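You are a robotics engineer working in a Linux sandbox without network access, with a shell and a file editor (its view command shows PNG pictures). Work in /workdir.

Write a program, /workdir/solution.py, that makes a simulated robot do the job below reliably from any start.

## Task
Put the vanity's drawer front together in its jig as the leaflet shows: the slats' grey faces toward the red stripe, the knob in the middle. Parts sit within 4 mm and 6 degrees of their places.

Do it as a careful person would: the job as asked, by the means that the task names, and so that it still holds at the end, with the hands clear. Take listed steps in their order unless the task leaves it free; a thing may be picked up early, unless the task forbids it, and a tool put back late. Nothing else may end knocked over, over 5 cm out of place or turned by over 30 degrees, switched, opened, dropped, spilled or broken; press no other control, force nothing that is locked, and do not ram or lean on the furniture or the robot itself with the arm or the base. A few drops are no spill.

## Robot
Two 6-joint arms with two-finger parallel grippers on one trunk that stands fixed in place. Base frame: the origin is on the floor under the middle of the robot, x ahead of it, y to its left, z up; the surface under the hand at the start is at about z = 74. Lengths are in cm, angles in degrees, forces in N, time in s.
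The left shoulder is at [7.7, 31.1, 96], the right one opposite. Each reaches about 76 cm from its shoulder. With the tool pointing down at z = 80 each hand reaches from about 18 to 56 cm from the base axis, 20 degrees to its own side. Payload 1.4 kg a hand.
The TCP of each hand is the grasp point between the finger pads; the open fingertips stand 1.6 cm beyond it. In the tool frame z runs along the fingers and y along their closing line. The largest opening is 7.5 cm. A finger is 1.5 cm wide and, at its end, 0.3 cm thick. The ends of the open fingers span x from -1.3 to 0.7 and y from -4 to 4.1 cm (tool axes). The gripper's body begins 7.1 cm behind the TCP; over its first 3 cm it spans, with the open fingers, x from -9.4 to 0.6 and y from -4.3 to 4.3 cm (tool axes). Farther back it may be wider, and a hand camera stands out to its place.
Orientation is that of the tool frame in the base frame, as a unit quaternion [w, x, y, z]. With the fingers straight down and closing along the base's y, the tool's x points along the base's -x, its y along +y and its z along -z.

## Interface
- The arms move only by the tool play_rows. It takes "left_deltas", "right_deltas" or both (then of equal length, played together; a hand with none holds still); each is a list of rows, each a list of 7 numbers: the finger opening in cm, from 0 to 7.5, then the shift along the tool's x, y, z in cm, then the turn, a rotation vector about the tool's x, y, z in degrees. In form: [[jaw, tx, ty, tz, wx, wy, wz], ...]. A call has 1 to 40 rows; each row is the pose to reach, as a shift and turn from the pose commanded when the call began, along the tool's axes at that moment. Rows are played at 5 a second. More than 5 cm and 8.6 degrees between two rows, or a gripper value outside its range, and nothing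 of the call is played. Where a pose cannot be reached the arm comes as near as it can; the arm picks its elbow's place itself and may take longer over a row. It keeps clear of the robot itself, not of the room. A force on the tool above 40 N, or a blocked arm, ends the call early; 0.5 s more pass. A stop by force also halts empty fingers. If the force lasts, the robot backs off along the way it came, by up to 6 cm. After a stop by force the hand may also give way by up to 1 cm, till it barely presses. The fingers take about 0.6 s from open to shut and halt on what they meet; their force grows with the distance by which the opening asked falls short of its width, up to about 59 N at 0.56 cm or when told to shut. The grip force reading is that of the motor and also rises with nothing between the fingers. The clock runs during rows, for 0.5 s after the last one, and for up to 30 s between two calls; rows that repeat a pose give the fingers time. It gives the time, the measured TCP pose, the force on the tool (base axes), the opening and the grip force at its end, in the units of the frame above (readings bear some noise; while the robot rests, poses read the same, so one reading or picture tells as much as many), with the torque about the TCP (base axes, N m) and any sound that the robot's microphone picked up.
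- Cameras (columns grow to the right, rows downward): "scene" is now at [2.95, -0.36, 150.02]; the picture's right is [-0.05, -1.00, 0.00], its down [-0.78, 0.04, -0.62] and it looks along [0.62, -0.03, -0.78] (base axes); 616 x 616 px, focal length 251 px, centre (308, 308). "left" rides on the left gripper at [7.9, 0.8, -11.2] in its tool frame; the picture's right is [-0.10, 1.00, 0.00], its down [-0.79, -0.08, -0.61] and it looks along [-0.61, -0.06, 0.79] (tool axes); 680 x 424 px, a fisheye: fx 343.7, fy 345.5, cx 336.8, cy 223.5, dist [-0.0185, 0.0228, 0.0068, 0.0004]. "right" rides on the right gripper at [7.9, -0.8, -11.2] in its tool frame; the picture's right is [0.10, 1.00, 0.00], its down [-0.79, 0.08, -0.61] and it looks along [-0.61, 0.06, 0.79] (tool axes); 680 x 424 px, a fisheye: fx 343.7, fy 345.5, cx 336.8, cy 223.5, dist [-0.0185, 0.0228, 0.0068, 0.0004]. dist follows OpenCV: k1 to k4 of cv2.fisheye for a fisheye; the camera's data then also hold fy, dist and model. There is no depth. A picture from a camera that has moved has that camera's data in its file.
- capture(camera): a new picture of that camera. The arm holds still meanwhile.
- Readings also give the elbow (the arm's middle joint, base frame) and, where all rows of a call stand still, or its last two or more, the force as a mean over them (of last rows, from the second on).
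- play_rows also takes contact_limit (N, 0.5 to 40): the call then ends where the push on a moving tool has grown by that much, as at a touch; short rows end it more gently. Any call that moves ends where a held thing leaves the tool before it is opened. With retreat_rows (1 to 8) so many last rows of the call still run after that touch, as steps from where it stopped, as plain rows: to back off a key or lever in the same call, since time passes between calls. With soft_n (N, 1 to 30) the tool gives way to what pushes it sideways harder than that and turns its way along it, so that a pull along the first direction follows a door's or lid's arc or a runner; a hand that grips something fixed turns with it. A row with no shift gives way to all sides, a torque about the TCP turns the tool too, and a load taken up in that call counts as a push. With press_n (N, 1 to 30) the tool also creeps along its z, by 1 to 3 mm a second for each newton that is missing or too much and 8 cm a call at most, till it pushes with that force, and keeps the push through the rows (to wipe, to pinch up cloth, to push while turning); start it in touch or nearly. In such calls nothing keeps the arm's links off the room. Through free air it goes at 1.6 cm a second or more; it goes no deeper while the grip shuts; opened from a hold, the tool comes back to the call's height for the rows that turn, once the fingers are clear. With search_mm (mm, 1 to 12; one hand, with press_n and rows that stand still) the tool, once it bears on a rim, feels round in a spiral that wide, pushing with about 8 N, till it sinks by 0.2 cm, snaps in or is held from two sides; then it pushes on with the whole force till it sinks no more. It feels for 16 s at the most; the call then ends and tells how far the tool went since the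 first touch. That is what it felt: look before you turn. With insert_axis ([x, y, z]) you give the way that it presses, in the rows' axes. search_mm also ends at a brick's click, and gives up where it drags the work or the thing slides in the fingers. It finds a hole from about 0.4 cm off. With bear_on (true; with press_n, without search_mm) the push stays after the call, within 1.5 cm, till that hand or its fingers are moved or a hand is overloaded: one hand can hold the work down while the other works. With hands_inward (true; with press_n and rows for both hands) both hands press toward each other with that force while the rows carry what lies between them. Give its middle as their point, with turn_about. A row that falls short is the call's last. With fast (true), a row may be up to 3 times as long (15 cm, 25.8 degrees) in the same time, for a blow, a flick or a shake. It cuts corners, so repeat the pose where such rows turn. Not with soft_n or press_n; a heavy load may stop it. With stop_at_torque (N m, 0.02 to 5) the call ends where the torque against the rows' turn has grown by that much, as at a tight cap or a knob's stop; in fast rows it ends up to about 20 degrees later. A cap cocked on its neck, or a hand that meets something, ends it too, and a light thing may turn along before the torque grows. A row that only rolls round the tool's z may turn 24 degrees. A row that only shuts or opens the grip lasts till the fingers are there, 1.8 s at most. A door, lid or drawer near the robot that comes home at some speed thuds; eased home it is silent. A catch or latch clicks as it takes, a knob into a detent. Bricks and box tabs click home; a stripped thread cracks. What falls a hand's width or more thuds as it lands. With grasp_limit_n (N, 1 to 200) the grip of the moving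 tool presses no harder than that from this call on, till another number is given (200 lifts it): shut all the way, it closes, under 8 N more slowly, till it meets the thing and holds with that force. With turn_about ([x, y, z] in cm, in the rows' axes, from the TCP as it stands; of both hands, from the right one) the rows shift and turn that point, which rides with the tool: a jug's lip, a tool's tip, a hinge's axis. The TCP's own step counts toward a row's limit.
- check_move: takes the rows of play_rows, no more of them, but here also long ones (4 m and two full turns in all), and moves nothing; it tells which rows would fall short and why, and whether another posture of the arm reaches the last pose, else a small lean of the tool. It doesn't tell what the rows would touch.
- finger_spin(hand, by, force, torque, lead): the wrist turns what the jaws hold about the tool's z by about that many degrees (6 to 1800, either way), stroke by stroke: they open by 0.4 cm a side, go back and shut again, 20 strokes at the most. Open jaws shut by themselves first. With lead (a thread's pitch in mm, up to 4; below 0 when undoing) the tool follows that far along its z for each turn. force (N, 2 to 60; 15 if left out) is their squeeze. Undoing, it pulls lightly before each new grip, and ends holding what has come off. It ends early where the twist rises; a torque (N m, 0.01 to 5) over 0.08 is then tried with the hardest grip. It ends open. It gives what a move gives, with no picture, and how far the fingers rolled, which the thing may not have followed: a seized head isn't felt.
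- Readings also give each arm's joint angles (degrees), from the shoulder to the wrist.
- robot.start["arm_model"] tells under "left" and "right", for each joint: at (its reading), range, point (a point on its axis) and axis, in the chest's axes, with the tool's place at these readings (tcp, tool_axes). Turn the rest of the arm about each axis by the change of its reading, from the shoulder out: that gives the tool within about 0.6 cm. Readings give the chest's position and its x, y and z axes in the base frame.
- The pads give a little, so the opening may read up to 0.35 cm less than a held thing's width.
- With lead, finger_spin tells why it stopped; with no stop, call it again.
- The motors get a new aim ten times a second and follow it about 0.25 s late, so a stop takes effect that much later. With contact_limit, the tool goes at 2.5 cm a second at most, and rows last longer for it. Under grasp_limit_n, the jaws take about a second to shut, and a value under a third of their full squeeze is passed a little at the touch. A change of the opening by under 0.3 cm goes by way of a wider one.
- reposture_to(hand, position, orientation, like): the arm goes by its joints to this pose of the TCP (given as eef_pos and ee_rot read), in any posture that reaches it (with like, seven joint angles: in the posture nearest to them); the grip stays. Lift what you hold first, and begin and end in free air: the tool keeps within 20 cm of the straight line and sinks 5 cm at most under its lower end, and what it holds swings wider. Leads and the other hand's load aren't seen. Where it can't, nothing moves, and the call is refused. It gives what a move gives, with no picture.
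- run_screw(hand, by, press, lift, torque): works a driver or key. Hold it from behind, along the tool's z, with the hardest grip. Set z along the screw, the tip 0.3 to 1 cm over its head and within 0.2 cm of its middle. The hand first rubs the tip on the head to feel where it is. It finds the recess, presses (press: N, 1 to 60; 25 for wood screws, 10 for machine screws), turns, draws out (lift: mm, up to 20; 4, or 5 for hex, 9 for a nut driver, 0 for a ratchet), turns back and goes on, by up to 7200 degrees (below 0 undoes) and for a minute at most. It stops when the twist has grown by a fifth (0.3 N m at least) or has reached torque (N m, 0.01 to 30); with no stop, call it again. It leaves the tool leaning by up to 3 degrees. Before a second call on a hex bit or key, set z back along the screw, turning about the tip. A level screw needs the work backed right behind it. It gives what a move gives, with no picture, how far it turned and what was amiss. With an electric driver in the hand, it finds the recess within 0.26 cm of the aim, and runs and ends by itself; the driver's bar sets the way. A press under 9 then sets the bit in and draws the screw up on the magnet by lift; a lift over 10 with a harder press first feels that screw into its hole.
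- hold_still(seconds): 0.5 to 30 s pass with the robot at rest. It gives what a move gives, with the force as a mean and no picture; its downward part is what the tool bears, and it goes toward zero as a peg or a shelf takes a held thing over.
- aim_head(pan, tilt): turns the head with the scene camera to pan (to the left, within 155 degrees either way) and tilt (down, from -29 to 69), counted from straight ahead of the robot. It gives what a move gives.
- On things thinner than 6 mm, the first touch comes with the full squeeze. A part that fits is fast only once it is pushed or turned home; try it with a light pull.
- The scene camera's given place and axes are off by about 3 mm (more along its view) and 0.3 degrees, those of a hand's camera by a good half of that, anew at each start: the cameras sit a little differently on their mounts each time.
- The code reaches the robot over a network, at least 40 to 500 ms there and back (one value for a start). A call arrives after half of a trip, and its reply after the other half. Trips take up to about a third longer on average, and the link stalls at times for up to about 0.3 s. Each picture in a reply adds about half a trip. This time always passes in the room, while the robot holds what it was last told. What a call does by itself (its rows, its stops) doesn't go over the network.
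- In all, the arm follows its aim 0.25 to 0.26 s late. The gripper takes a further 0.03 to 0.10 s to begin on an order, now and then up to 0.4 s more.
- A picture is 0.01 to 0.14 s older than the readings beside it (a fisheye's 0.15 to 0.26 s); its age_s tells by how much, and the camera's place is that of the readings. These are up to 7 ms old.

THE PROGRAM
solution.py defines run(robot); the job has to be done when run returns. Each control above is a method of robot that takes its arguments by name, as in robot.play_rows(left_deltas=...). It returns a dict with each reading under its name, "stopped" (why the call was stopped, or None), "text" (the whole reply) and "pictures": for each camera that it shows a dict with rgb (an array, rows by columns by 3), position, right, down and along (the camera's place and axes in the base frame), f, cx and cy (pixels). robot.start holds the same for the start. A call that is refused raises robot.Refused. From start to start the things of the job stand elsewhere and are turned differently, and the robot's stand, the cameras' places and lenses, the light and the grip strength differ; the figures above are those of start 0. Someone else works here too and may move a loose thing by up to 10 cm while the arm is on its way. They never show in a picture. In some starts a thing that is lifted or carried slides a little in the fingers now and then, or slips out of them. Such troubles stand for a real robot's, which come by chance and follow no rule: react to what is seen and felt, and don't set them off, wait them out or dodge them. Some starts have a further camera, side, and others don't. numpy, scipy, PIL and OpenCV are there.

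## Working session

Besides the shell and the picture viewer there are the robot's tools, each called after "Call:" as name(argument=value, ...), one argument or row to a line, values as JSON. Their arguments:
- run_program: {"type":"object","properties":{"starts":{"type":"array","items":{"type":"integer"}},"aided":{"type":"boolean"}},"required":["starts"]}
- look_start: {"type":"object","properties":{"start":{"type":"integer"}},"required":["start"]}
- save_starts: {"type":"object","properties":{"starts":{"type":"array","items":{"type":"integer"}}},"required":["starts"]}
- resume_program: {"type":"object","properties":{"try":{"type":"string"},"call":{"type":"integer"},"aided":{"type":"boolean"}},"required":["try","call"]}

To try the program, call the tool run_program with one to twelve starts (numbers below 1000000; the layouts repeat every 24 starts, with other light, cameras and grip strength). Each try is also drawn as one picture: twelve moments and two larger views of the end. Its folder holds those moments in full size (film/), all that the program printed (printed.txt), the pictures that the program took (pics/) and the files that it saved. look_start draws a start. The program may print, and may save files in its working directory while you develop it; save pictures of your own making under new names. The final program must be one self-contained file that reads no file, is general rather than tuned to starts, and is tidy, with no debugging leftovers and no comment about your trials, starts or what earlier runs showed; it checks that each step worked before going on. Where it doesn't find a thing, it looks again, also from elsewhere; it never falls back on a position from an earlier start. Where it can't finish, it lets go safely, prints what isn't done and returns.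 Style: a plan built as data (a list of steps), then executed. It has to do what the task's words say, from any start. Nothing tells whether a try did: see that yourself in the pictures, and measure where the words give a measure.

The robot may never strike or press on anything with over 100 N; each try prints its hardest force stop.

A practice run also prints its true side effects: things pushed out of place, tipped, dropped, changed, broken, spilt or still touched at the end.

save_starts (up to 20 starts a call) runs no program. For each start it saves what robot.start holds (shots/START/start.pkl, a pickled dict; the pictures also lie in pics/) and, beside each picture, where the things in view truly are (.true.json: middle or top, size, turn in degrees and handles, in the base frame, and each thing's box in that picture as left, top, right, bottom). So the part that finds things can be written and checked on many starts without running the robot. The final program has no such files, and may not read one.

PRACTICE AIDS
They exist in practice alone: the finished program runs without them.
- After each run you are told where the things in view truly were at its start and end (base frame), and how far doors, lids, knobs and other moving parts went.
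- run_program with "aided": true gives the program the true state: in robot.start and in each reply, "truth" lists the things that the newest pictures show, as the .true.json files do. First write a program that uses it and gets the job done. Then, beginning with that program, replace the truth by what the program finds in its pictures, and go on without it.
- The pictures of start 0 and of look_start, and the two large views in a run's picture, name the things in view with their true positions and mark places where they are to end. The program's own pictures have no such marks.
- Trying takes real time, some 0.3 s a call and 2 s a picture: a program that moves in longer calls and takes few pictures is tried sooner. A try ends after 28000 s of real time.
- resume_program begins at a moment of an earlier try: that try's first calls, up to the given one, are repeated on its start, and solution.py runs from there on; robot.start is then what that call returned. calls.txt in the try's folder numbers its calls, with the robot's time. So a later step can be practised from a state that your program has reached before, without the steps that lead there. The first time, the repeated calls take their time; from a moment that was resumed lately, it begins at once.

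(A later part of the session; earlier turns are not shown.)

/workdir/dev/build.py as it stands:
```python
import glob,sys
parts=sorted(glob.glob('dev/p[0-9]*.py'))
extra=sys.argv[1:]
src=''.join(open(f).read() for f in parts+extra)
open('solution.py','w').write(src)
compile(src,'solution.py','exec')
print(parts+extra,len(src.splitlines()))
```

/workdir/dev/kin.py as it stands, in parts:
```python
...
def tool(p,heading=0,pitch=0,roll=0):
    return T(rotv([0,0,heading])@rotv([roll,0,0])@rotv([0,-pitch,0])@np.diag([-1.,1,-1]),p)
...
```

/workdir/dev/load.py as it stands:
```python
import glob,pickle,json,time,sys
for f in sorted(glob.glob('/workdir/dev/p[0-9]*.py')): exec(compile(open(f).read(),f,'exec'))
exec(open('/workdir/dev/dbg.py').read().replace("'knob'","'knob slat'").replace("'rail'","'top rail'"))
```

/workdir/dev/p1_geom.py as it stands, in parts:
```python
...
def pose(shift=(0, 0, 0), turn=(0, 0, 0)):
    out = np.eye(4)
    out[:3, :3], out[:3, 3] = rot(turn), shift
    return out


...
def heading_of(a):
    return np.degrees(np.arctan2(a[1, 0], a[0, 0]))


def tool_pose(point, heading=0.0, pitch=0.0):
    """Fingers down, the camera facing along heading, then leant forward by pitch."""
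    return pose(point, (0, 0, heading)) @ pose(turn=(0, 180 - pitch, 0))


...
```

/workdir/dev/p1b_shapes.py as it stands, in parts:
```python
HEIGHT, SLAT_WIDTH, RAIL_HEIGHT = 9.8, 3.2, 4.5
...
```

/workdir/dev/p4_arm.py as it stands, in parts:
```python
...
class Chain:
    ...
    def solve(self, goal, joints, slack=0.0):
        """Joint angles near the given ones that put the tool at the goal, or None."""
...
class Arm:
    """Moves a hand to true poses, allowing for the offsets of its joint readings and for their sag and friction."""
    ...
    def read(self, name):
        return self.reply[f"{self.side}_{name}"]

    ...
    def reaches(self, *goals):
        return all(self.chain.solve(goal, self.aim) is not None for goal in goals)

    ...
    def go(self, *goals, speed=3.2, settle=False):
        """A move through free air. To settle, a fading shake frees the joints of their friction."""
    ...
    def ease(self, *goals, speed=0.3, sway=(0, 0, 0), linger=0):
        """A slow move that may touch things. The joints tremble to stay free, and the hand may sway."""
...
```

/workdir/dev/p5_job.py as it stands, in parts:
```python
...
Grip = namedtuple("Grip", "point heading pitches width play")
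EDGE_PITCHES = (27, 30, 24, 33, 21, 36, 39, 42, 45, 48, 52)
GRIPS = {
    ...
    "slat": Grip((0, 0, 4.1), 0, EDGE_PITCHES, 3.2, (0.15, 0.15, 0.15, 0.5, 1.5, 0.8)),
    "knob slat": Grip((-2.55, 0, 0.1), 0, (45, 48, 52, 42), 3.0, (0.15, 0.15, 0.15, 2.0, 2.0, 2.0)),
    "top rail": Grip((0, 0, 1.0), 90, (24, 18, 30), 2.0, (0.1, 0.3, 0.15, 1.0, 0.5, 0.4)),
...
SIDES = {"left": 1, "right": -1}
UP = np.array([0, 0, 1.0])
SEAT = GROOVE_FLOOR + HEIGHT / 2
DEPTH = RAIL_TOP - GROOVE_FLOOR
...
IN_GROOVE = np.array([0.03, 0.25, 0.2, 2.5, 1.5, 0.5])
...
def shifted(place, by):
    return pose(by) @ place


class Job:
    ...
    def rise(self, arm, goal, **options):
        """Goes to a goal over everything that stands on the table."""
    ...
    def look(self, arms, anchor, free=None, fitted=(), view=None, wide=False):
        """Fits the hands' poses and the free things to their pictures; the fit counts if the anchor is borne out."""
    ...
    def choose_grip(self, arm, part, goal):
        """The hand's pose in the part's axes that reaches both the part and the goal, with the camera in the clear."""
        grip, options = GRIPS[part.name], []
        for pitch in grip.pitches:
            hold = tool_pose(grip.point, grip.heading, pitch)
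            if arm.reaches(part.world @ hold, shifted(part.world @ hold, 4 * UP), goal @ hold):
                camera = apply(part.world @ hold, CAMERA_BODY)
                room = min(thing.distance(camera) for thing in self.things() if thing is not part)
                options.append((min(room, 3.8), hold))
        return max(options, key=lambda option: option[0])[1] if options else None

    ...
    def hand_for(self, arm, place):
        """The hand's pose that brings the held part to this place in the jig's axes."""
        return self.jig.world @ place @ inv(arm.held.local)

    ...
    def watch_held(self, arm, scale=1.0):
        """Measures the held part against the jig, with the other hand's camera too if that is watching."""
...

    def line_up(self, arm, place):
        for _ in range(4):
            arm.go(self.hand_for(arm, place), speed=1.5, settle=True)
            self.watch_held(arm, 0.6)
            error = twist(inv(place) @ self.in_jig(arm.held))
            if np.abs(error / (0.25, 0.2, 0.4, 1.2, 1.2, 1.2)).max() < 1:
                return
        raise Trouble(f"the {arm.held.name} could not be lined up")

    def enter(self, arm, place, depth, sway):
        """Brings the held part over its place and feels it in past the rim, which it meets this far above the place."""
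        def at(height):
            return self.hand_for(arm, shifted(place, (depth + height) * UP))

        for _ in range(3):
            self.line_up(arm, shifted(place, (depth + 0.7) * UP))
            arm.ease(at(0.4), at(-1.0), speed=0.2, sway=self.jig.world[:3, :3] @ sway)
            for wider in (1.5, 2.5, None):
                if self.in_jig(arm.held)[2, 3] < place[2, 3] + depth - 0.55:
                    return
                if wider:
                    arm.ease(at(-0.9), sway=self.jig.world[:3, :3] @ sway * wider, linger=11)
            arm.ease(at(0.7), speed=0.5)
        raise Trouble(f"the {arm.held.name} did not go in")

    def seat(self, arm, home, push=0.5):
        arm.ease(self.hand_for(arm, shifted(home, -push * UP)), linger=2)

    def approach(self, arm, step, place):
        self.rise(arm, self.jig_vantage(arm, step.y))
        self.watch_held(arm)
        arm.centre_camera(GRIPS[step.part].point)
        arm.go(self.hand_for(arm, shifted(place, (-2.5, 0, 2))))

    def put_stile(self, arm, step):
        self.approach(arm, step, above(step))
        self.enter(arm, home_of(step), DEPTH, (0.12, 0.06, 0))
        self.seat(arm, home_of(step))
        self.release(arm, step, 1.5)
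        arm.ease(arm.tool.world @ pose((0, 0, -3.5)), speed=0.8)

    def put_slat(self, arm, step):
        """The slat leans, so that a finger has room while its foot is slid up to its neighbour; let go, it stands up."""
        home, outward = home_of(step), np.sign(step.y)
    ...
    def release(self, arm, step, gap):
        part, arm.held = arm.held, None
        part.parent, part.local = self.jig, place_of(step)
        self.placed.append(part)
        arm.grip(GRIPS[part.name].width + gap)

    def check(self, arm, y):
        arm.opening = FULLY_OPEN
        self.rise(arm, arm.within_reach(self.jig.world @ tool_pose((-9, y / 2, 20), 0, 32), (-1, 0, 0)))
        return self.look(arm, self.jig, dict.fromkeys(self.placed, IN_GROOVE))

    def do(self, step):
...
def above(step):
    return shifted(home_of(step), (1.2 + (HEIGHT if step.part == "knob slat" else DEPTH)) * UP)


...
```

```bash
cd /workdir; cat dev/dbg.py dev/mont.py; ls runs/009_start13 | head -100; ls runs/009_start13/pics | head -80; tail -60 runs/009_start13/log.txt
```

```text
def overlay(view,things,scale=2,crop=None,fitted=None,gain=1.4,flip=True):
    im=cv2.resize(np.clip(view.rgb*gain,0,255).astype(np.uint8),None,fx=scale,fy=scale,interpolation=cv2.INTER_CUBIC)
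    e=Edges(view,things,fitted or things,3)
    ok=((np.abs(e.shift)<1.6)&(e.strength>.1)).any(1)
    for m,n,o in zip(e.middle,e.normal,ok):
        t=np.array([-n[1],n[0]])*(2.0 if view.dist is not None else 1)
        a=((m-t+.5)*scale-.5)*16;b=((m+t+.5)*scale-.5)*16
        cv2.line(im,tuple(a.astype(int)),tuple(b.astype(int)),(0,255,255) if o else (255,0,255),1,cv2.LINE_AA,4)
    if crop: im=im[crop[1]*scale:crop[3]*scale,crop[0]*scale:crop[2]*scale]
    if flip and view.dist is not None: im=im[::-1,::-1]
    return np.ascontiguousarray(im)
def tile(ims,out,cols=2):
    h=max(i.shape[0] for i in ims);w=max(i.shape[1] for i in ims)
    W=np.zeros((h*((len(ims)+cols-1)//cols),w*cols,3),np.uint8)
    for k,i in enumerate(ims): W[k//cols*h:k//cols*h+i.shape[0],k%cols*w:k%cols*w+i.shape[1]]=i
    cv2.imwrite(out,W[...,::-1])
def from_truth(t):
    c=np.array(t['centre'],float);h=t['yaw']+90
    kind={'drawer stile':'stile','plain slat':'slat','knob slat':'knob','grooved rail':'rail','slotted strip':'strip'}.get(t['name'])
    P=pose(c,(0,0,h))
    if kind=='knob': P=P@pose((1.4,0,0.1),(0,-t['tilt'],0))
    if kind=='strip': P=P@pose((0,0,-1.3))
    if kind=='rail': P[2,3]=76.25
    return kind,P
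np.set_printoptions(precision=2,suppress=True,linewidth=200)
import sys
from PIL import Image, ImageDraw
def mont(files,out,cols=2,scale=1.0,rot=True):
    ims=[]
    for f in files:
        im=Image.open(f).convert('RGB')
        if rot and im.size==(680,424): im=im.rotate(180)
        im=im.resize((int(im.width*scale),int(im.height*scale)),Image.LANCZOS)
        ImageDraw.Draw(im).text((3,3),f.split('/')[-1],fill=(255,255,0))
        ims.append(im)
    w=max(i.width for i in ims);h=max(i.height for i in ims)
    W=Image.new('RGB',(w*cols,h*((len(ims)+cols-1)//cols)))
    for i,im in enumerate(ims): W.paste(im,((i%cols)*w,(i//cols)*h))
    W.save(out)
if __name__=='__main__':
    mont(sys.argv[4:],sys.argv[1],int(sys.argv[2]),float(sys.argv[3]))
calls.txt
film
film.png
fit_005a.jpg
fit_006a.jpg
fit_007a.jpg
fit_008a.jpg
fit_009a.jpg
fit_010a.jpg
fit_011a.jpg
fit_012a.jpg
fit_013a.jpg
fit_014a.jpg
fit_015a.jpg
fit_016a.jpg
fit_017a.jpg
fit_018a.jpg
fit_019a.jpg
fit_020a.jpg
fit_021a.jpg
fit_022a.jpg
fit_023a.jpg
fit_024a.jpg
fit_025a.jpg
fit_026a.jpg
fit_027a.jpg
fit_028a.jpg
fit_029a.jpg
fit_030a.jpg
fit_031a.jpg
fit_032a.jpg
fit_033a.jpg
fit_034a.jpg
fit_035a.jpg
fit_036a.jpg
fit_037a.jpg
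fit_038a.jpg
fit_039a.jpg
fit_040a.jpg
fit_041a.jpg
fit_042a.jpg
fit_043a.jpg
fit_044a.jpg
fit_045a.jpg
fit_046a.jpg
fit_047a.jpg
log.txt
pics
printed.txt
solution.py
000_left.json
000_left.png
000_right.json
000_right.png
000_scene.json
000_scene.png
001_scene.json
001_scene.png
004_left.json
004_left.png
006_left.json
006_left.png
009_left.json
009_left.png
016_left.json
016_left.png
020_left.json
020_left.png
028_left.json
028_left.png
032_right.json
032_right.png
034_right.json
034_right.png
037_right.json
037_right.png
044_right.json
044_right.png
048_right.json
048_right.png
056_right.json
056_right.png
058_right.json
058_right.png
061_right.json
061_right.png
068_right.json
068_right.png
071_right.json
071_right.png
080_right.json
080_right.png
084_left.json
084_left.png
086_left.json
086_left.png
092_left.json
092_left.png
096_left.json
096_left.png
105_left.json
105_left.png
107_left.json
107_left.png
110_left.json
110_left.png
116_left.json
116_left.png
119_left.json
119_left.png
127_left.json
127_left.png
131_right.json
131_right.png
133_right.json
133_right.png
139_right.json
139_right.png
142_right.json
142_right.png
151_right.json
151_right.png
154_left.json
154_left.png
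156_left.json
156_left.png
162_left.json
162_left.png
 right go<rise n17 t248.7 at [39.98 -8.06 95.78] err [-0.2  -0.06 -0.22] F[0.3, 1.0, 0.5] w3.08 held [-8.24 -3.35 17.59 -0.26  6.03 -0.02] 
   truth drsti [48.0, 5.1, 83.0] y0 t0 | plsla [48.0, 1.5, 82.9] y0 t0 | plsla [48.0, -1.7, 82.9] y0 t0 | plsla [48.0, -11.5, 82.9] y0 t0 | plsla [39.8, -8.3, 91.3] y0 t4 | drsti [48.0, -15.0, 83.0] y0 t0
  fit#40 r12 jig:0.96 stile:0.84 stile:0.70 slat:0.58 slat:0.67 slat:0.87 slat:0.91
      tool [ 0.15  0.11  0.2  -0.01 -0.71 -0.27] 
      slat [ 0.01 -0.   -0.07 -0.36 -2.2   0.01]  in jig [-8.26 -3.25 17.27 -0.71  3.12  0.26]
 right go<approach n4 t250.7 at [45.47 -6.48 92.74] err [ 0.03 -0.08  0.29] F[-2.7, -2.3, -0.1] w3.08 held [-2.45 -2.2  14.48 -6.42 -0.19 -0.22] 
== enter [1.8999999999999995, (0.12, 0, 0)] 260s
 right go<line_up n15 t254.4 at [47.94 -6.46 90.04] err [ 0.01 -0.06  0.09] F[-1.4, 0.1, -1.2] w3.08 held [ 0.01 -2.21 11.78 -6.91  0.02  0.02] 
   truth drsti [48.0, 5.1, 83.0] y0 t0 | plsla [48.0, 1.5, 82.9] y0 t0 | plsla [48.0, -1.7, 82.9] y0 t0 | plsla [48.0, -11.5, 82.9] y0 t0 | plsla [48.2, -7.1, 86.0] y0 t7 | drsti [48.0, -15.0, 83.0] y0 t0
  fit#41 r12 jig:0.94 stile:0.84 stile:0.78 slat:0.85 slat:0.73 slat:0.87 slat:0.93
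      tool [-0.21  0.08 -0.15 -0.06 -0.05 -0.09] 
      slat [ 0.01  0.   -0.   -0.06 -0.06 -0.  ]  in jig [ 0.15 -2.11 11.99 -6.97 -0.09  0.13]
 right ease<enter n16 t258.8 at [48.01 -6.37 88.11] err [ 0.09  0.04 -0.15] F[1.5, 0.8, -0.1] w3.08 held [ 0.1  -2.13  9.84 -7.14 -0.23 -0.13] 
 right ease<put_slat n11 t261.7 at [48.05 -7.02 87.32] err [ 0.13  0.2  -0.19] F[0.5, -0.8, -0.1] w3.08 held [ 0.14 -2.74  9.05 -6.72 -0.13  0.16] 
 right ease<seat n9 t264.2 at [48.05 -6.94 87.26] err [ 0.13 -0.02  0.2 ] F[0.3, 1.2, 1.7] w3.08 held [ 0.15 -2.67  8.99 -6.8  -0.26  0.03] 
== release [('slat', 'right', -3.27), 0.5] 274s
 right grip<release n3 t265.5 at [47.99 -6.89 87.05] err [ 0.06  0.03 -0.01] F[0.0, 0.6, 0.5] w3.68 
 right ease<put_slat n11 t268.4 at [47.99 -6.45 90.11] err [ 0.    0.05 -0.11] F[-2.0, -2.0, -0.9] w3.68 
== check [-3.27] 277s
 right go<rise n6 t270.3 at [38.73 -6.41 93.66] err [ 0.04 -0.05 -0.34] F[0.9, 0.4, -0.3] w7.49 
   truth drsti [48.0, 5.1, 83.0] y0 t0 | plsla [48.0, 1.5, 82.9] y0 t0 | plsla [48.0, -1.7, 82.9] y0 t0 | plsla [48.0, -11.5, 82.9] y0 t0 | plsla [48.0, -8.3, 82.9] y0 t0 | drsti [48.0, -15.0, 83.0] y0 t0
  fit#42 r12 jig:0.97 stile:0.92 stile:0.83 slat:0.57 slat:0.85 slat:0.83 slat:0.82
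      tool [ 0.22 -0.25  0.24  0.25  0.39  0.02] 
      stile [-0.    0.04 -0.05 -0.15 -0.19  0.04]  in jig [ 0.01 10.08  8.94 -0.36  0.24  0.05]
      stile [ 0.    0.04  0.05 -0.85  0.01 -0.08]  in jig [ -0.   -10.02   9.     0.07   0.48  -0.23]
      slat [-0.   -0.04 -0.08  0.18 -0.17 -0.  ]  in jig [-0.   -6.5   8.84 -0.04  0.18  0.06]
      slat [-0.    0.56 -0.06 -0.85 -0.18 -0.01]  in jig [-0.    7.08  8.83  0.06 -0.04 -0.02]
      slat [-0.    0.03 -0.02 -0.59 -0.08  0.02]  in jig [-0.    3.29  8.86 -0.41 -0.16  0.01]
      slat [-0.    0.04 -0.07 -0.01 -0.09 -0.01]  in jig [-0.   -3.23  8.86 -0.01 -0.09 -0.01]
== do [('knob slat', 'left', 0.0)] 280s
 right go<rise n13 t274.1 at [ 29.06 -42.12  99.  ] err [ 0.06 -0.12  0.  ] F[0.0, 0.4, 0.8] w7.49 
== pick ['knob slat'] 282s
 left go<rise n8 t276.4 at [45.57 33.41 90.99] err [-0.07  0.19 -0.01] F[-1.5, -0.5, -0.8] w7.5 
   truth drsti [48.0, 5.1, 83.0] y0 t0 | plsla [48.0, 1.5, 82.9] y0 t0 | plsla [48.0, -1.7, 82.9] y0 t0 | plsla [48.0, -11.5, 82.9] y0 t0 | plsla [48.0, -8.3, 82.9] y0 t0 | drsti [48.0, -15.0, 83.0] y0 t0
  fit#43 r12 strip:0.93
      tool [-0.25  0.01 -0.3   0.36 -0.27 -0.2 ] 
      strip [-0.5  -0.13 -0.    0.   -0.    1.02]  at [ 52.44  30.73  74.     0.    -0.   -19.75]
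   rough 0.3 3.3
  fit#44 r7 strip:0.98 knob slat:0.85
      tool [-0.01 -0.   -0.01  0.01  0.04 -0.01] 
      strip [-0.01 -0.01 -0.    0.   -0.    0.02]  at [ 52.42  30.72  74.     0.    -0.   -19.73]
      knob slat [-0.02  0.12 -0.02  0.1  -3.23 -0.01]  at [ 53.56  33.95  80.08  -0.45  -3.22 -19.74]
 left go<pick n15 t280.7 at [47.46 36.11 88.22] err [ 0.04 -0.03 -0.01] F[-0.9, -0.5, 0.1] w5.2 
   truth drsti [48.0, 5.1, 83.0] y0 t0 | plsla [48.0, 1.5, 82.9] y0 t0 | plsla [48.0, -1.7, 82.9] y0 t0 | plsla [48.0, -11.5, 82.9] y0 t0 | plsla [48.0, -8.3, 82.9] y0 t0 | drsti [48.0, -15.0, 83.0] y0 t0
  fit#45 r12 strip:0.97 knob slat:0.92
      tool [-0.09 -0.03 -0.05  0.19 -0.07 -0.16] 
      strip [-0.13  0.25 -0.    0.   -0.    0.48]  at [ 52.38  31.    74.     0.    -0.   -19.25]
      knob slat [-0.    0.01 -0.01  0.1  -0.45 -0.  ]  at [ 53.49  34.25  80.07  -0.42  -3.68 -19.25]
 left go<pick n19 t285.5 at [51.12 35.1  79.99] err [ 0.03  0.01 -0.01] F[-0.7, -0.3, 0.0] w5.2 
 left grip<close_on n3 t286.8 at [51.12 35.05 79.99] err [ 0.03 -0.04 -0.01] F[-1.2, -0.5, 0.4] w2.8 
 left ease<pick n10 t289.5 at [50.93 35.04 82.72] err [-0.18 -0.01 -0.27] F[-0.4, -0.2, -0.2] w2.81 held [  5.49  38.99   8.77  -0.63  -3.07 -18.91] 
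 left go<rise n18 t293.9 at [40.17 -4.62 95.96] err [-0.02  0.11 -0.04] F[-0.6, 1.6, -1.1] w2.81 held [-5.24  0.11 20.91  0.   22.94 -0.05] 
   truth drsti [48.0, 5.1, 83.0] y0 t0 | plsla [48.0, 1.5, 82.9] y0 t0 | plsla [48.0, -1.7, 82.9] y0 t0 | knsla [41.5, -4.9, 94.0] y-1 t29 | plsla [48.0, -11.5, 82.9] y0 t0 | plsla [48.0, -8.3, 82.9] y0 t0 | drsti [48.0, -15.0, 83.0] y0 t0
  fit#46 r12 jig:0.96 stile:0.92 stile:0.79 slat:0.57 slat:0.74 slat:0.78 slat:0.39 knob slat:0.29
      tool [ 0.15  0.04  0.48 -0.03 -0.7   0.3 ] 
      knob slat [-0.02  0.03  0.09 -0.33 -0.12 -0.12]  in jig [-5.17  0.16 20.52 -0.16 22.12 -0.34]
  fit#47 r24 jig:0.96 stile:0.92 stile:0.79 slat:0.57 slat:0.74 slat:0.70 slat:0.39 knob slat:0.17
      tool [ 0.    0.    0.    0.   -0.01  0.  ] 
      knob slat [ 0.08 -0.04  0.42  0.61 -1.08  0.15]  in jig [-4.96  0.1  20.79  0.82 21.14 -0.26]
!! TROUBLE in do the held knob slat could not be measured against the jig
```

View /workdir/start0/pics/000_scene.png

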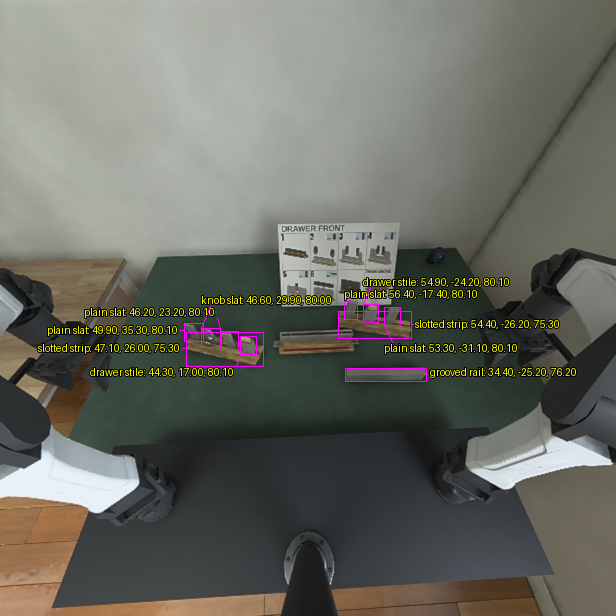

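```bash
cd /workdir; python3 dev/mont.py v/a.png 2 0.9 runs/009_start13/fit_042a.jpg runs/009_start13/fit_045a.jpg runs/009_start13/fit_046a.jpg runs/009_start13/fit_041a.jpg; tail -22 runs/009_start13/calls.txt | cut -c1-200
```

```text
109 248.7 s play_rows
110 248.9 s capture
111 250.7 s play_rows
112 254.4 s play_rows
113 254.6 s capture
114 258.8 s play_rows
115 261.7 s play_rows
116 264.2 s play_rows
117 265.5 s play_rows
118 268.4 s play_rows
119 270.3 s play_rows
120 270.4 s capture
121 274.1 s play_rows
122 276.4 s play_rows
123 276.6 s capture
124 280.7 s play_rows
125 280.8 s capture
126 285.5 s play_rows
127 286.8 s play_rows
128 289.5 s play_rows
129 293.9 s play_rows
130 294.0 s capture
```

View /workdir/v/a.png

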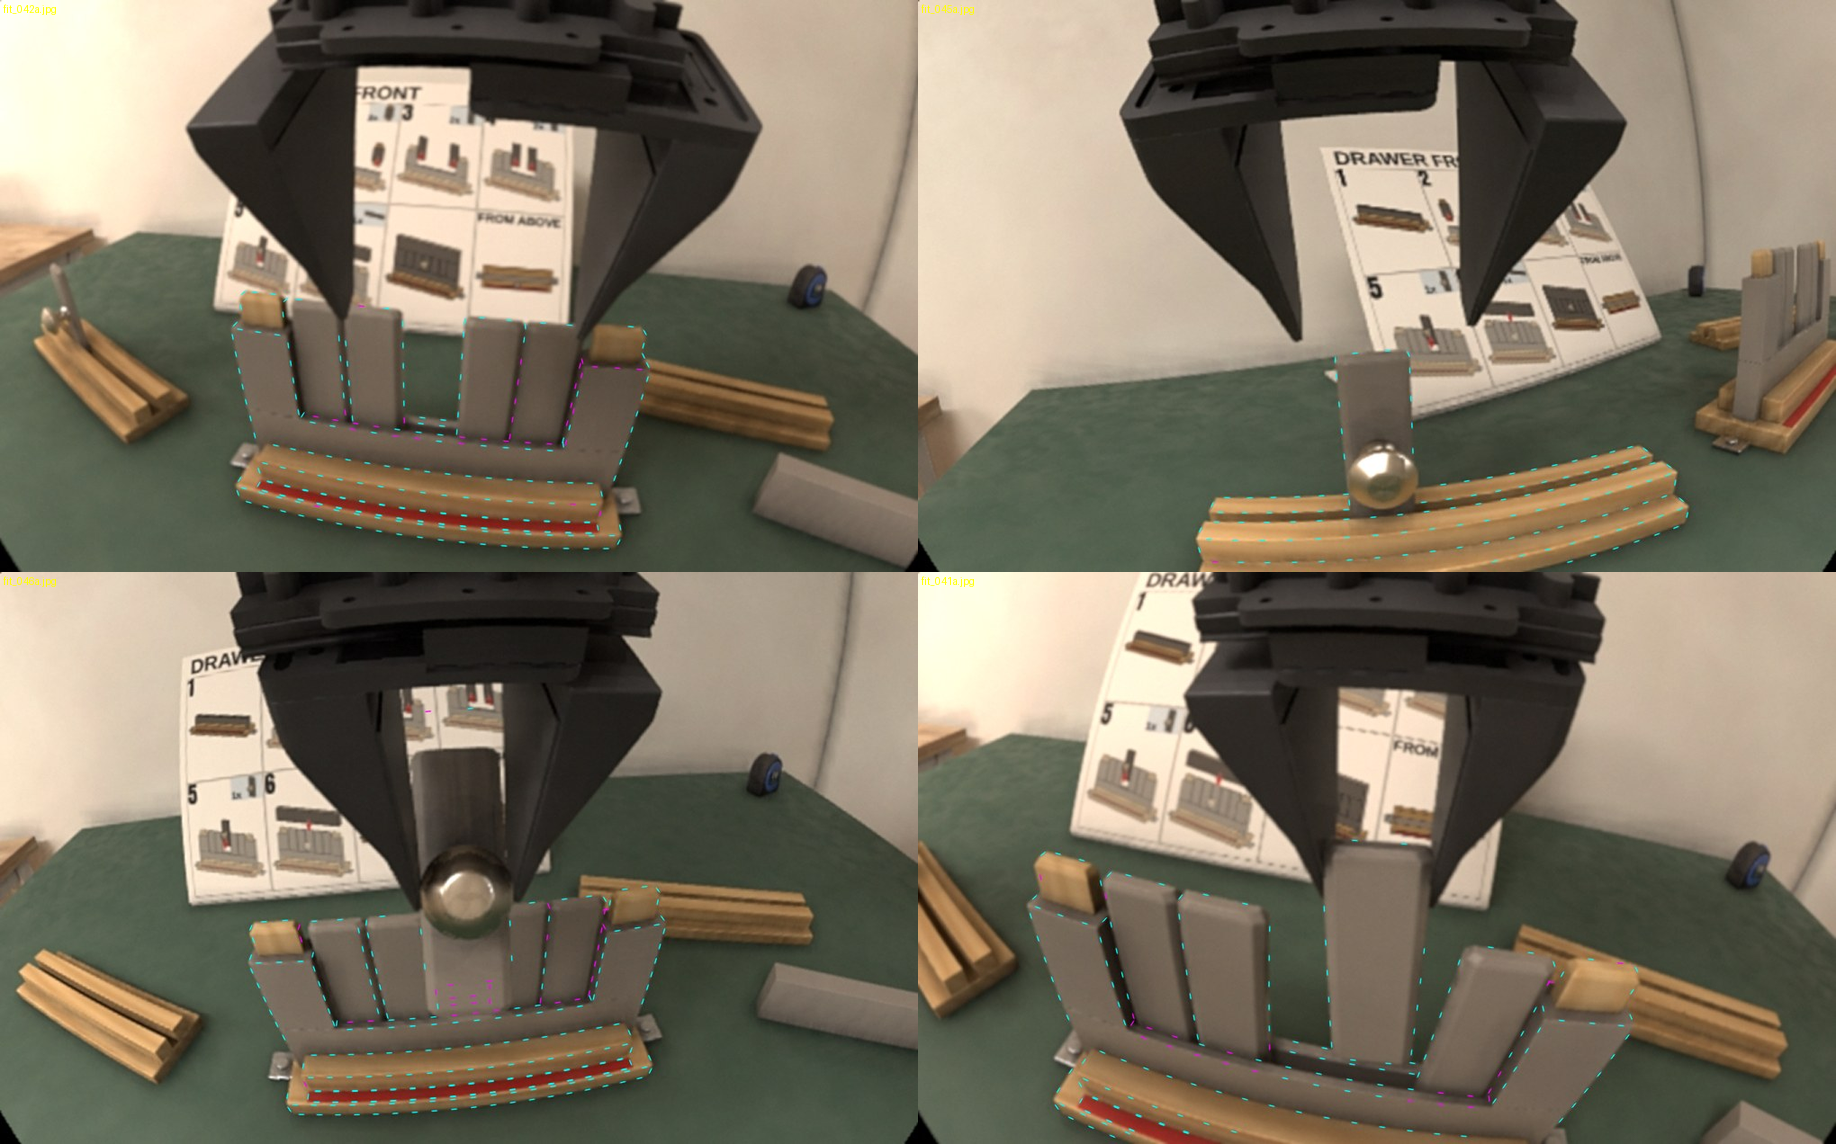

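```bash
cd /workdir; cat dev/t_reach2.py; ls shots | head -40; python3 - <<'E'
import pickle
L=pickle.load(open('dev/layouts.pkl','rb'))
print(type(L),len(L)); 
k=list(L)[0] if isinstance(L,dict) else 0
print(L[k])
E
```

```text
exec(open('dev/load.py').read())
L=pickle.load(open('dev/layouts.pkl','rb'))
class R: start=pickle.load(open('shots/0/start.pkl','rb'))
A={s:Arm(R,s) for s in SIDES}
for s,a in A.items(): a.aim=a.chain.solve(tool_pose((40,25*SIDES[s],92),0,30),a.aim)
jig=pose((48,-5,74))
def dist(p,P,sh):
    q=apply(inv(P),p);return np.linalg.norm(q-np.clip(q,sh.low,sh.high))
def lean(y):
    o=np.sign(y);c=pose((0,-o*1.6,-4.9));return pose((0,y,SEAT))@c@pose(turn=(7*o,0,0))@inv(c)
for s,y,k in(('left',10,'stile'),('left',6.5,'slat'),('left',3.27,'slat'),('right',-3.27,'slat'),('left',0,'knob slat')):
    H=lean(y) if k=='slat' else pose((0,y,SEAT))
    print(s,y,[p for p in range(21,55,3) if A[s].reaches(jig@shifted(H,(0,0,11 if y==0 else 3.2))@tool_pose(GRIPS[k].point,0,p))])
print('rail at jig',[p for p in range(10,40,2) if A['right'].reaches(jig@pose((0,0,CAP+3.2))@tool_pose((0,0,1),90,p))])
for i in L:
    out=[]
    for k,P in L[i]['truth']:
        if k in('slat','stile','knob slat'):
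            a=A['left' if P[1,3]>-5 else 'right'];ok=[]
            for p in range(21,55,3):
                G=P@tool_pose(GRIPS[k].point,0,p)
                if k=='knob slat' and p<45: continue
                if a.reaches(G,shifted(G,(0,0,4))):
                    c=apply(G,(8.6,0,-12.1));d=min(dist(c,jig@pose((0,y,SEAT)),SHAPES['stile']) for y in(-10,-7,-4,4,7,10))
                    ok.append((p,d))
            if not ok: out.append(f'{k} NONE')
            elif ok[0][0]>36 and k!='knob slat' or ok[0][0]>45 or min(d for p,d in ok if p<=max(ok[0][0],39))<5: out.append(f'{k}{P[:2,3].round()} '+' '.join(f'{p}:{d:.1f}' for p,d in ok[:5]))
        if k=='top rail':
            a=A['right']
            r={h:[p for p in(20,26,32) if a.reaches(*[shifted(P@tool_pose((0,0,1),h,p),(0,0,z)) for z in(0,5)])] for h in(90,-90)}
            if len(r[90])<3: out.append(f'rail {P[:2,3].round()} {heading_of(P):.0f} {r}')
    if out: print(i,out)
0
1
10
11
12
13
14
15
16
17
18
19
2
20
21
22
23
3
4
5
6
7
8
9
<class 'dict'> 24
{'jig': array([[ 9.99999905e-01,  4.35866397e-04,  9.79375179e-11,
         4.79300125e+01],
       [-4.35866397e-04,  9.99999905e-01,  1.75493143e-11,
        -5.26594693e+00],
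       [-9.79298594e-11, -1.75920003e-11,  1.00000000e+00,
         7.40000000e+01],
       [ 0.00000000e+00,  0.00000000e+00,  0.00000000e+00,
         1.00000000e+00]]), 'truth': [('stile', array([[ 0.95630476,  0.2923717 ,  0.        , 44.3       ],
       [-0.2923717 ,  0.95630476,  0.        , 17.        ],
       [ 0.        ,  0.        ,  1.        , 80.1       ],
       [ 0.        ,  0.        ,  0.        ,  1.        ]])), ('slat', array([[ 0.95630476,  0.2923717 ,  0.        , 46.2       ],
       [-0.2923717 ,  0.95630476,  0.        , 23.2       ],
       [ 0.        ,  0.        ,  1.        , 80.1       ],
       [ 0.        ,  0.        ,  0.        ,  1.        ]])), ('slat', array([[ 0.95630476,  0.2923717 ,  0.        , 49.9       ],
       [-0.2923717 ,  0.95630476,  0.        , 35.3       ],
       [ 0.        ,  0.        ,  1.        , 80.1       ],
       [ 0.        ,  0.        ,  0.        ,  1.        ]])), ('knob slat', array([[ 9.55722201e-01,  2.92371705e-01, -3.33745547e-02,
         4.79388267e+01],
       [-2.92193600e-01,  9.56304756e-01,  1.02036253e-02,
         2.94906796e+01],
       [ 3.48994967e-02,  0.00000000e+00,  9.99390827e-01,
         8.01000000e+01],
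       [ 0.00000000e+00,  0.00000000e+00,  0.00000000e+00,
         1.00000000e+00]])), ('slat', array([[  0.97437006,   0.22495105,   0.        ,  56.4       ],
       [ -0.22495105,   0.97437006,   0.        , -17.4       ],
       [  0.        ,   0.        ,   1.        ,  80.1       ],
       [  0.        ,   0.        ,   0.        ,   1.        ]])), ('slat', array([[  0.97437006,   0.22495105,   0.        ,  53.3       ],
       [ -0.22495105,   0.97437006,   0.        , -31.1       ],
       [  0.        ,   0.        ,   1.        ,  80.1       ],
       [  0.        ,   0.        ,   0.        ,   1.        ]])), ('stile', array([[  0.97437006,   0.22495105,   0.        ,  54.9       ],
       [ -0.22495105,   0.97437006,   0.        , -24.2       ],
       [  0.        ,   0.        ,   1.        ,  80.1       ],
       [  0.        ,   0.        ,   0.        ,   1.        ]])), ('top rail', array([[ 9.99847695e-01,  1.74524064e-02,  0.00000000e+00,
         3.44000000e+01],
       [-1.74524064e-02,  9.99847695e-01,  0.00000000e+00,
        -2.52000000e+01],
       [ 0.00000000e+00,  0.00000000e+00,  1.00000000e+00,
         7.62500000e+01],
       [ 0.00000000e+00,  0.00000000e+00,  0.00000000e+00,
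         1.00000000e+00]])), ('strip', array([[ 0.95630476,  0.2923717 ,  0.        , 47.1       ],
       [-0.2923717 ,  0.95630476,  0.        , 26.        ],
       [ 0.        ,  0.        ,  1.        , 74.        ],
       [ 0.        ,  0.        ,  0.        ,  1.        ]])), ('strip', array([[  0.97437006,   0.22495105,   0.        ,  54.4       ],
       [ -0.22495105,   0.97437006,   0.        , -26.2       ],
       [  0.        ,   0.        ,   1.        ,  74.        ],
       [  0.        ,   0.        ,   0.        ,   1.        ]]))], 'model': {'left': {'at': [-34.26, 4.52, 0.0, 100.43, 75.2, 91.13, -34.18], 'range': [[-148.0, 173.0], [-88.0, 118.0], [0.0, 0.0], [2.0, 175.0], [-88.0, 88.0], [2.0, 178.0], [-118.0, 118.0]], 'point': [[6.0, 30.0, -4.09], [7.65, 31.12, 0.0], [7.65, 31.12, 0.0], [9.37, 32.3, 26.32], [30.22, 46.49, 25.79], [33.46, 48.71, 18.38], [30.15, 46.54, 14.86]], 'axis': [[0.0, 0.0, -1.0], [-0.5629, 0.8265, 0.0], [0.0, 0.0, 0.0], [-0.5629, 0.8265, 0.0], [-0.5629, 0.8265, 0.0], [0.8265, 0.5629, -0.0027], [0.0134, -0.0148, 0.9998]], 'slides': [False, False, False, False, False, False, False], 'tcp': [25.58, 46.72, 1.82], 'tool_axes': [[-0.9999, -0.0015, 0.0134], [-0.0013, 0.9999, 0.0148], [-0.0134, 0.0148, -0.9998]]}, 'right': {'at': [-32.28, 5.2, 0.0, 99.35, 74.95, 90.45, -32.19], 'range': [[-148.0, 173.0], [-88.0, 118.0], [0.0, 0.0], [2.0, 175.0], [-88.0, 88.0], [2.0, 178.0], [-118.0, 118.0]], 'point': [[6.0, -30.0, -4.09], [7.69, -31.07, 0.0], [7.69, -31.07, 0.0], [9.71, -32.34, 26.29], [31.04, -45.81, 25.94], [34.43, -47.96, 18.58], [31.1, -45.89, 15.02]], 'axis': [[0.0, 0.0, 1.0], [0.5341, 0.8454, 0.0], [0.0, 0.0, 0.0], [0.5341, 0.8454, 0.0], [0.5341, 0.8454, 0.0], [-0.8454, 0.5341, -0.0087], [0.0032, -0.0112, -0.9999]], 'slides': [False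, False, False, False, False, False, False], 'tcp': [26.74, -46.03, 1.9], 'tool_axes': [[-1.0, 0.0016, -0.0032], [0.0016, 0.9999, -0.0112], [0.0032, -0.0112, -0.9999]]}}}
```

```bash
cd /workdir; cat > dev/t_reach3.py <<'E'
exec(open('dev/load.py').read())
L=pickle.load(open('dev/layouts.pkl','rb'))
class R: start=pickle.load(open('shots/0/start.pkl','rb'))
A={s:Arm(R,s) for s in SIDES}
for s,a in A.items(): a.aim=a.chain.solve(tool_pose((40,25*SIDES[s],92),0,30),a.aim)
jig=pose((48,-5,74)); a=A['left']
print(a.chain.low,a.chain.high)
for h in(-90,90):
  for dz in (0,11,13):
    print(h,dz,[p for p in range(-30,50,5) if a.reaches(jig@pose((0,0,SEAT+dz))@tool_pose((0,0,4.3),h,p))])
for dz in (0,11,13):
    print('edge',dz,[p for p in range(0,60,3) if a.reaches(jig@pose((0,0,SEAT+dz))@tool_pose((0,0,4.6),0,p))])
print(a.chain.solve(jig@pose((0,0,SEAT+11))@tool_pose((0,0,4.3),-90,25),a.aim))
for i in L:
    for k,P in L[i]['truth']:
        if k=='knob slat':
            print(i,P[:2,3].round(),round(heading_of(P)),[p for p in range(0,50,5) if a.reaches(*[shifted(P@tool_pose((0,0,4.3),-90,p),(0,0,z)) for z in(0,5)])])
E
python3 dev/t_reach3.py
```

```text
[-142.  -82.   26.  -82.    8. -112.] [167. 112. 169.  82. 172. 112.]
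-90 0 [25, 30, 35, 40, 45]
-90 11 [45]
-90 13 [45]
90 0 []
90 11 []
90 13 []
edge 0 [24, 27, 30, 33, 36, 39, 42, 45, 48, 51, 54, 57]
edge 11 [36, 39, 42, 45, 48, 51, 54, 57]
edge 13 [39, 42, 45, 48, 51, 54, 57]
None
0 [48. 29.] -17 [0, 5, 10, 15, 20]
1 [48. 25.] -25 [0, 5, 10, 15, 20]
2 [44. 33.] -5 [0, 5, 10, 15, 20, 25, 30]
3 [54. 34.] 1 [0, 5, 10, 15, 20, 25]
4 [44. 32.] -12 [0, 5, 10, 15, 20, 25]
5 [43. 23.] -24 [0, 5, 10, 15, 20, 25]
6 [53. 30.] -19 [0, 5, 10, 15]
7 [44. 29.] -5 [0, 5, 10, 15, 20, 25, 30, 35, 40]
8 [59. 20.] 11 [30, 35, 40, 45]
9 [48. 24.] 24 [0, 5, 10, 15, 20, 25, 30, 35, 40, 45]
10 [53. 28.] -7 [0, 5, 10, 15, 20, 25, 30]
11 [53. 16.] 22 [10, 15, 20, 25, 30, 35, 40, 45]
12 [58. 28.] -29 []
13 [54. 33.] -19 [0, 5]
14 [51. 32.] -3 [0, 5, 10, 15, 20, 25, 30, 35]
15 [46. 22.] -26 [0, 5, 10, 15, 20, 25]
16 [48. 33.] 20 [0, 5, 10, 15, 20, 25, 30, 35, 40, 45]
17 [43. 27.] -11 [0, 5, 10, 15, 20, 25, 30, 35]
18 [56. 28.] 22 [10, 15, 20, 25, 30, 35, 40, 45]
19 [45. 28.] 23 [0, 5, 10, 15, 20, 25, 30, 35, 40, 45]
20 [45. 32.] -15 [0, 5, 10, 15, 20]
21 [41. 31.] 22 [0, 5, 10, 15, 20, 25, 30, 35, 40, 45]
22 [53. 27.] 8 [0, 5, 10, 15, 20, 25, 30, 35, 40, 45]
23 [47. 25.] 25 [0, 5, 10, 15, 20, 25, 30, 35, 40, 45]
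```

```bash
cd /workdir; python3 - <<'E'
p='dev/p5_job.py'; s=open(p).read()
s=s.replace('''EDGE_PITCHES = (27, 30, 24, 33, 21, 36, 39, 42, 45, 48, 52)''','''EDGE_PITCHES = (27, 30, 33, 36, 39, 24, 42, 45, 48, 52, 21)''')
s=s.replace('''Grip((-2.55, 0, 0.1), 0, (45, 48, 52, 42), 3.0, (0.15, 0.15, 0.15, 2.0, 2.0, 2.0))''','''Grip((-2.55, 0, 0.1), 0, (52, 49, 55, 46), 3.0, (0.15, 0.15, 0.15, 2.0, 3.0, 2.0))''')
s=s.replace('''            if arm.reaches(part.world @ hold, shifted(part.world @ hold, 4 * UP), goal @ hold):
''','''            if arm.reaches(part.world @ hold, shifted(part.world @ hold, 4 * UP), goal @ hold,
                           shifted(goal @ hold, (0.7, -1.2 * SIDES[arm.side], 0.7))):
''')
s=s.replace('''    def line_up(self, arm, place):
        for _ in range(4):
            arm.go(self.hand_for(arm, place), speed=1.5, settle=True)
''','''    def line_up(self, arm, place, gently):
        for _ in range(4):
            if gently:
                arm.ease(self.hand_for(arm, place), speed=0.5)
            else:
                arm.go(self.hand_for(arm, place), speed=1.5, settle=True)
''')
s=s.replace('''    def enter(self, arm, place, depth, sway):''','''    def enter(self, arm, place, depth, sway, gently=False):''')
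s=s.replace('''self.line_up(arm, shifted(place, (depth + 0.7) * UP))''','''self.line_up(arm, shifted(place, (depth + 0.7) * UP), gently)''')
s=s.replace('''        self.approach(arm, step, above(step))
        self.enter(arm, home, HEIGHT, (0, 0.12, 0))
        arm.ease(self.hand_for(arm, shifted(home, (DEPTH + 0.7) * UP)), speed=0.5)
        self.enter(arm, home, DEPTH, (0.12, 0, 0))
        self.seat(arm, home)
        self.release(arm, step, 1.5)
        arm.ease(arm.tool.world @ pose((0, 0, -3.5)), speed=0.8)
''','''        self.rise(arm, self.hand_for(arm, shifted(above(step), (-2.5, 0, 0.5))), settle=True)
        self.watcher = self.arms["right"]
        self.rise(self.watcher, self.jig.world @ tool_pose((-11, -16, 25), 55, 40), settle=True)
        self.watch_held(arm, 1.5)
        self.enter(arm, home, HEIGHT, (0, 0.12, 0))
        self.enter(arm, home, DEPTH, (0.12, 0, 0), gently=True)
        self.seat(arm, home)
        self.release(arm, step, 1.5)
        arm.ease(arm.tool.world @ pose((0, 0, -3.5)), speed=0.8)
        self.watcher = None
''')
s=s.replace('''        return self.look(arm, self.jig, dict.fromkeys(self.placed, IN_GROOVE))
''','''        part = self.placed[-1]
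        nominal = part.local
        support = self.look(arm, self.jig, {part: IN_GROOVE}, self.placed)
        part.local = nominal
        return support
''')
open(p,'w').write(s)
E
cat > /tmp/t.py <<'E'
exec(open('dev/load.py').read())
class R: start=pickle.load(open('shots/0/start.pkl','rb'))
A={s:Arm(R,s) for s in SIDES}
for s,a in A.items(): a.aim=a.chain.solve(tool_pose((40,25*SIDES[s],92),0,30),a.aim)
jig=pose((48,-5,74))
print(A['right'].chain.solve(jig@tool_pose((-11,-16,25),55,40),A['right'].aim))
print(A['left'].chain.solve(jig@tool_pose((-12,6,20),-10,36),A['left'].aim))
for p in (46,49,52,55):
  print(p,[A['left'].chain.solve(jig@pose((0,0,SEAT+dz))@tool_pose((-2.55,0,0),0,p),A['left'].aim) for dz in (0,12)])
L=pickle.load(open('dev/layouts.pkl','rb'))
a=A['left']
for i in L:
    for k,P in L[i]['truth']:
        if k=='knob slat':
            print(i,[p for p in (46,49,52,55) if a.reaches(*[shifted(P@tool_pose((-2.55,0,0),0,p),(0,0,z)) for z in(0,5)])],end=' ')
E
python3 /tmp/t.py; python3 dev/build.py dev/x_log.py
```

```text
[  6.42  -8.34 114.55  44.74  61.19 -40.95]
[ 49.46  14.03 101.43  35.23 111.92  33.63]
46 [array([ 48.89,  42.68,  88.56,  14.49, 122.81,  38.5 ]), array([ 48.89,  34.93,  73.09,  37.71, 122.81,  38.5 ])]
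49 [array([ 49.6 ,  41.92,  91.66,   9.69, 125.07,  37.6 ]), array([ 49.6 ,  33.24,  77.31,  32.72, 125.07,  37.6 ])]
52 [array([ 50.31,  41.37,  94.6 ,   4.74, 127.31,  36.54]), array([ 50.31,  31.76,  81.31,  27.65, 127.31,  36.54])]
55 [array([ 50.99,  41.02,  97.38,  -0.37, 129.52,  35.28]), array([ 50.99,  30.48,  85.12,  22.43, 129.52,  35.28])]
0 [46, 49, 52, 55] 1 [46, 49, 52, 55] 2 [46, 49, 52, 55] 3 [46, 49, 52, 55] 4 [46, 49, 52, 55] 5 [46, 49, 52, 55] 6 [46, 49, 52, 55] 7 [46, 49, 52, 55] 8 [46, 49, 52, 55] 9 [46, 49, 52, 55] 10 [46, 49, 52, 55] 11 [46, 49, 52, 55] 12 [46, 49, 52, 55] 13 [46, 49, 52, 55] 14 [46, 49, 52, 55] 15 [46, 49, 52, 55] 16 [46, 49, 52, 55] 17 [46, 49, 52, 55] 18 [46, 49, 52, 55] 19 [46, 49, 52, 55] 20 [46, 49, 52, 55] 21 [46, 49, 52, 55] 22 [46, 49, 52, 55] 23 [46, 49, 52, 55] ['dev/p1_geom.py', 'dev/p1b_shapes.py', 'dev/p2_view.py', 'dev/p3_find.py', 'dev/p4_arm.py', 'dev/p5_job.py', 'dev/x_log.py'] 1116
```

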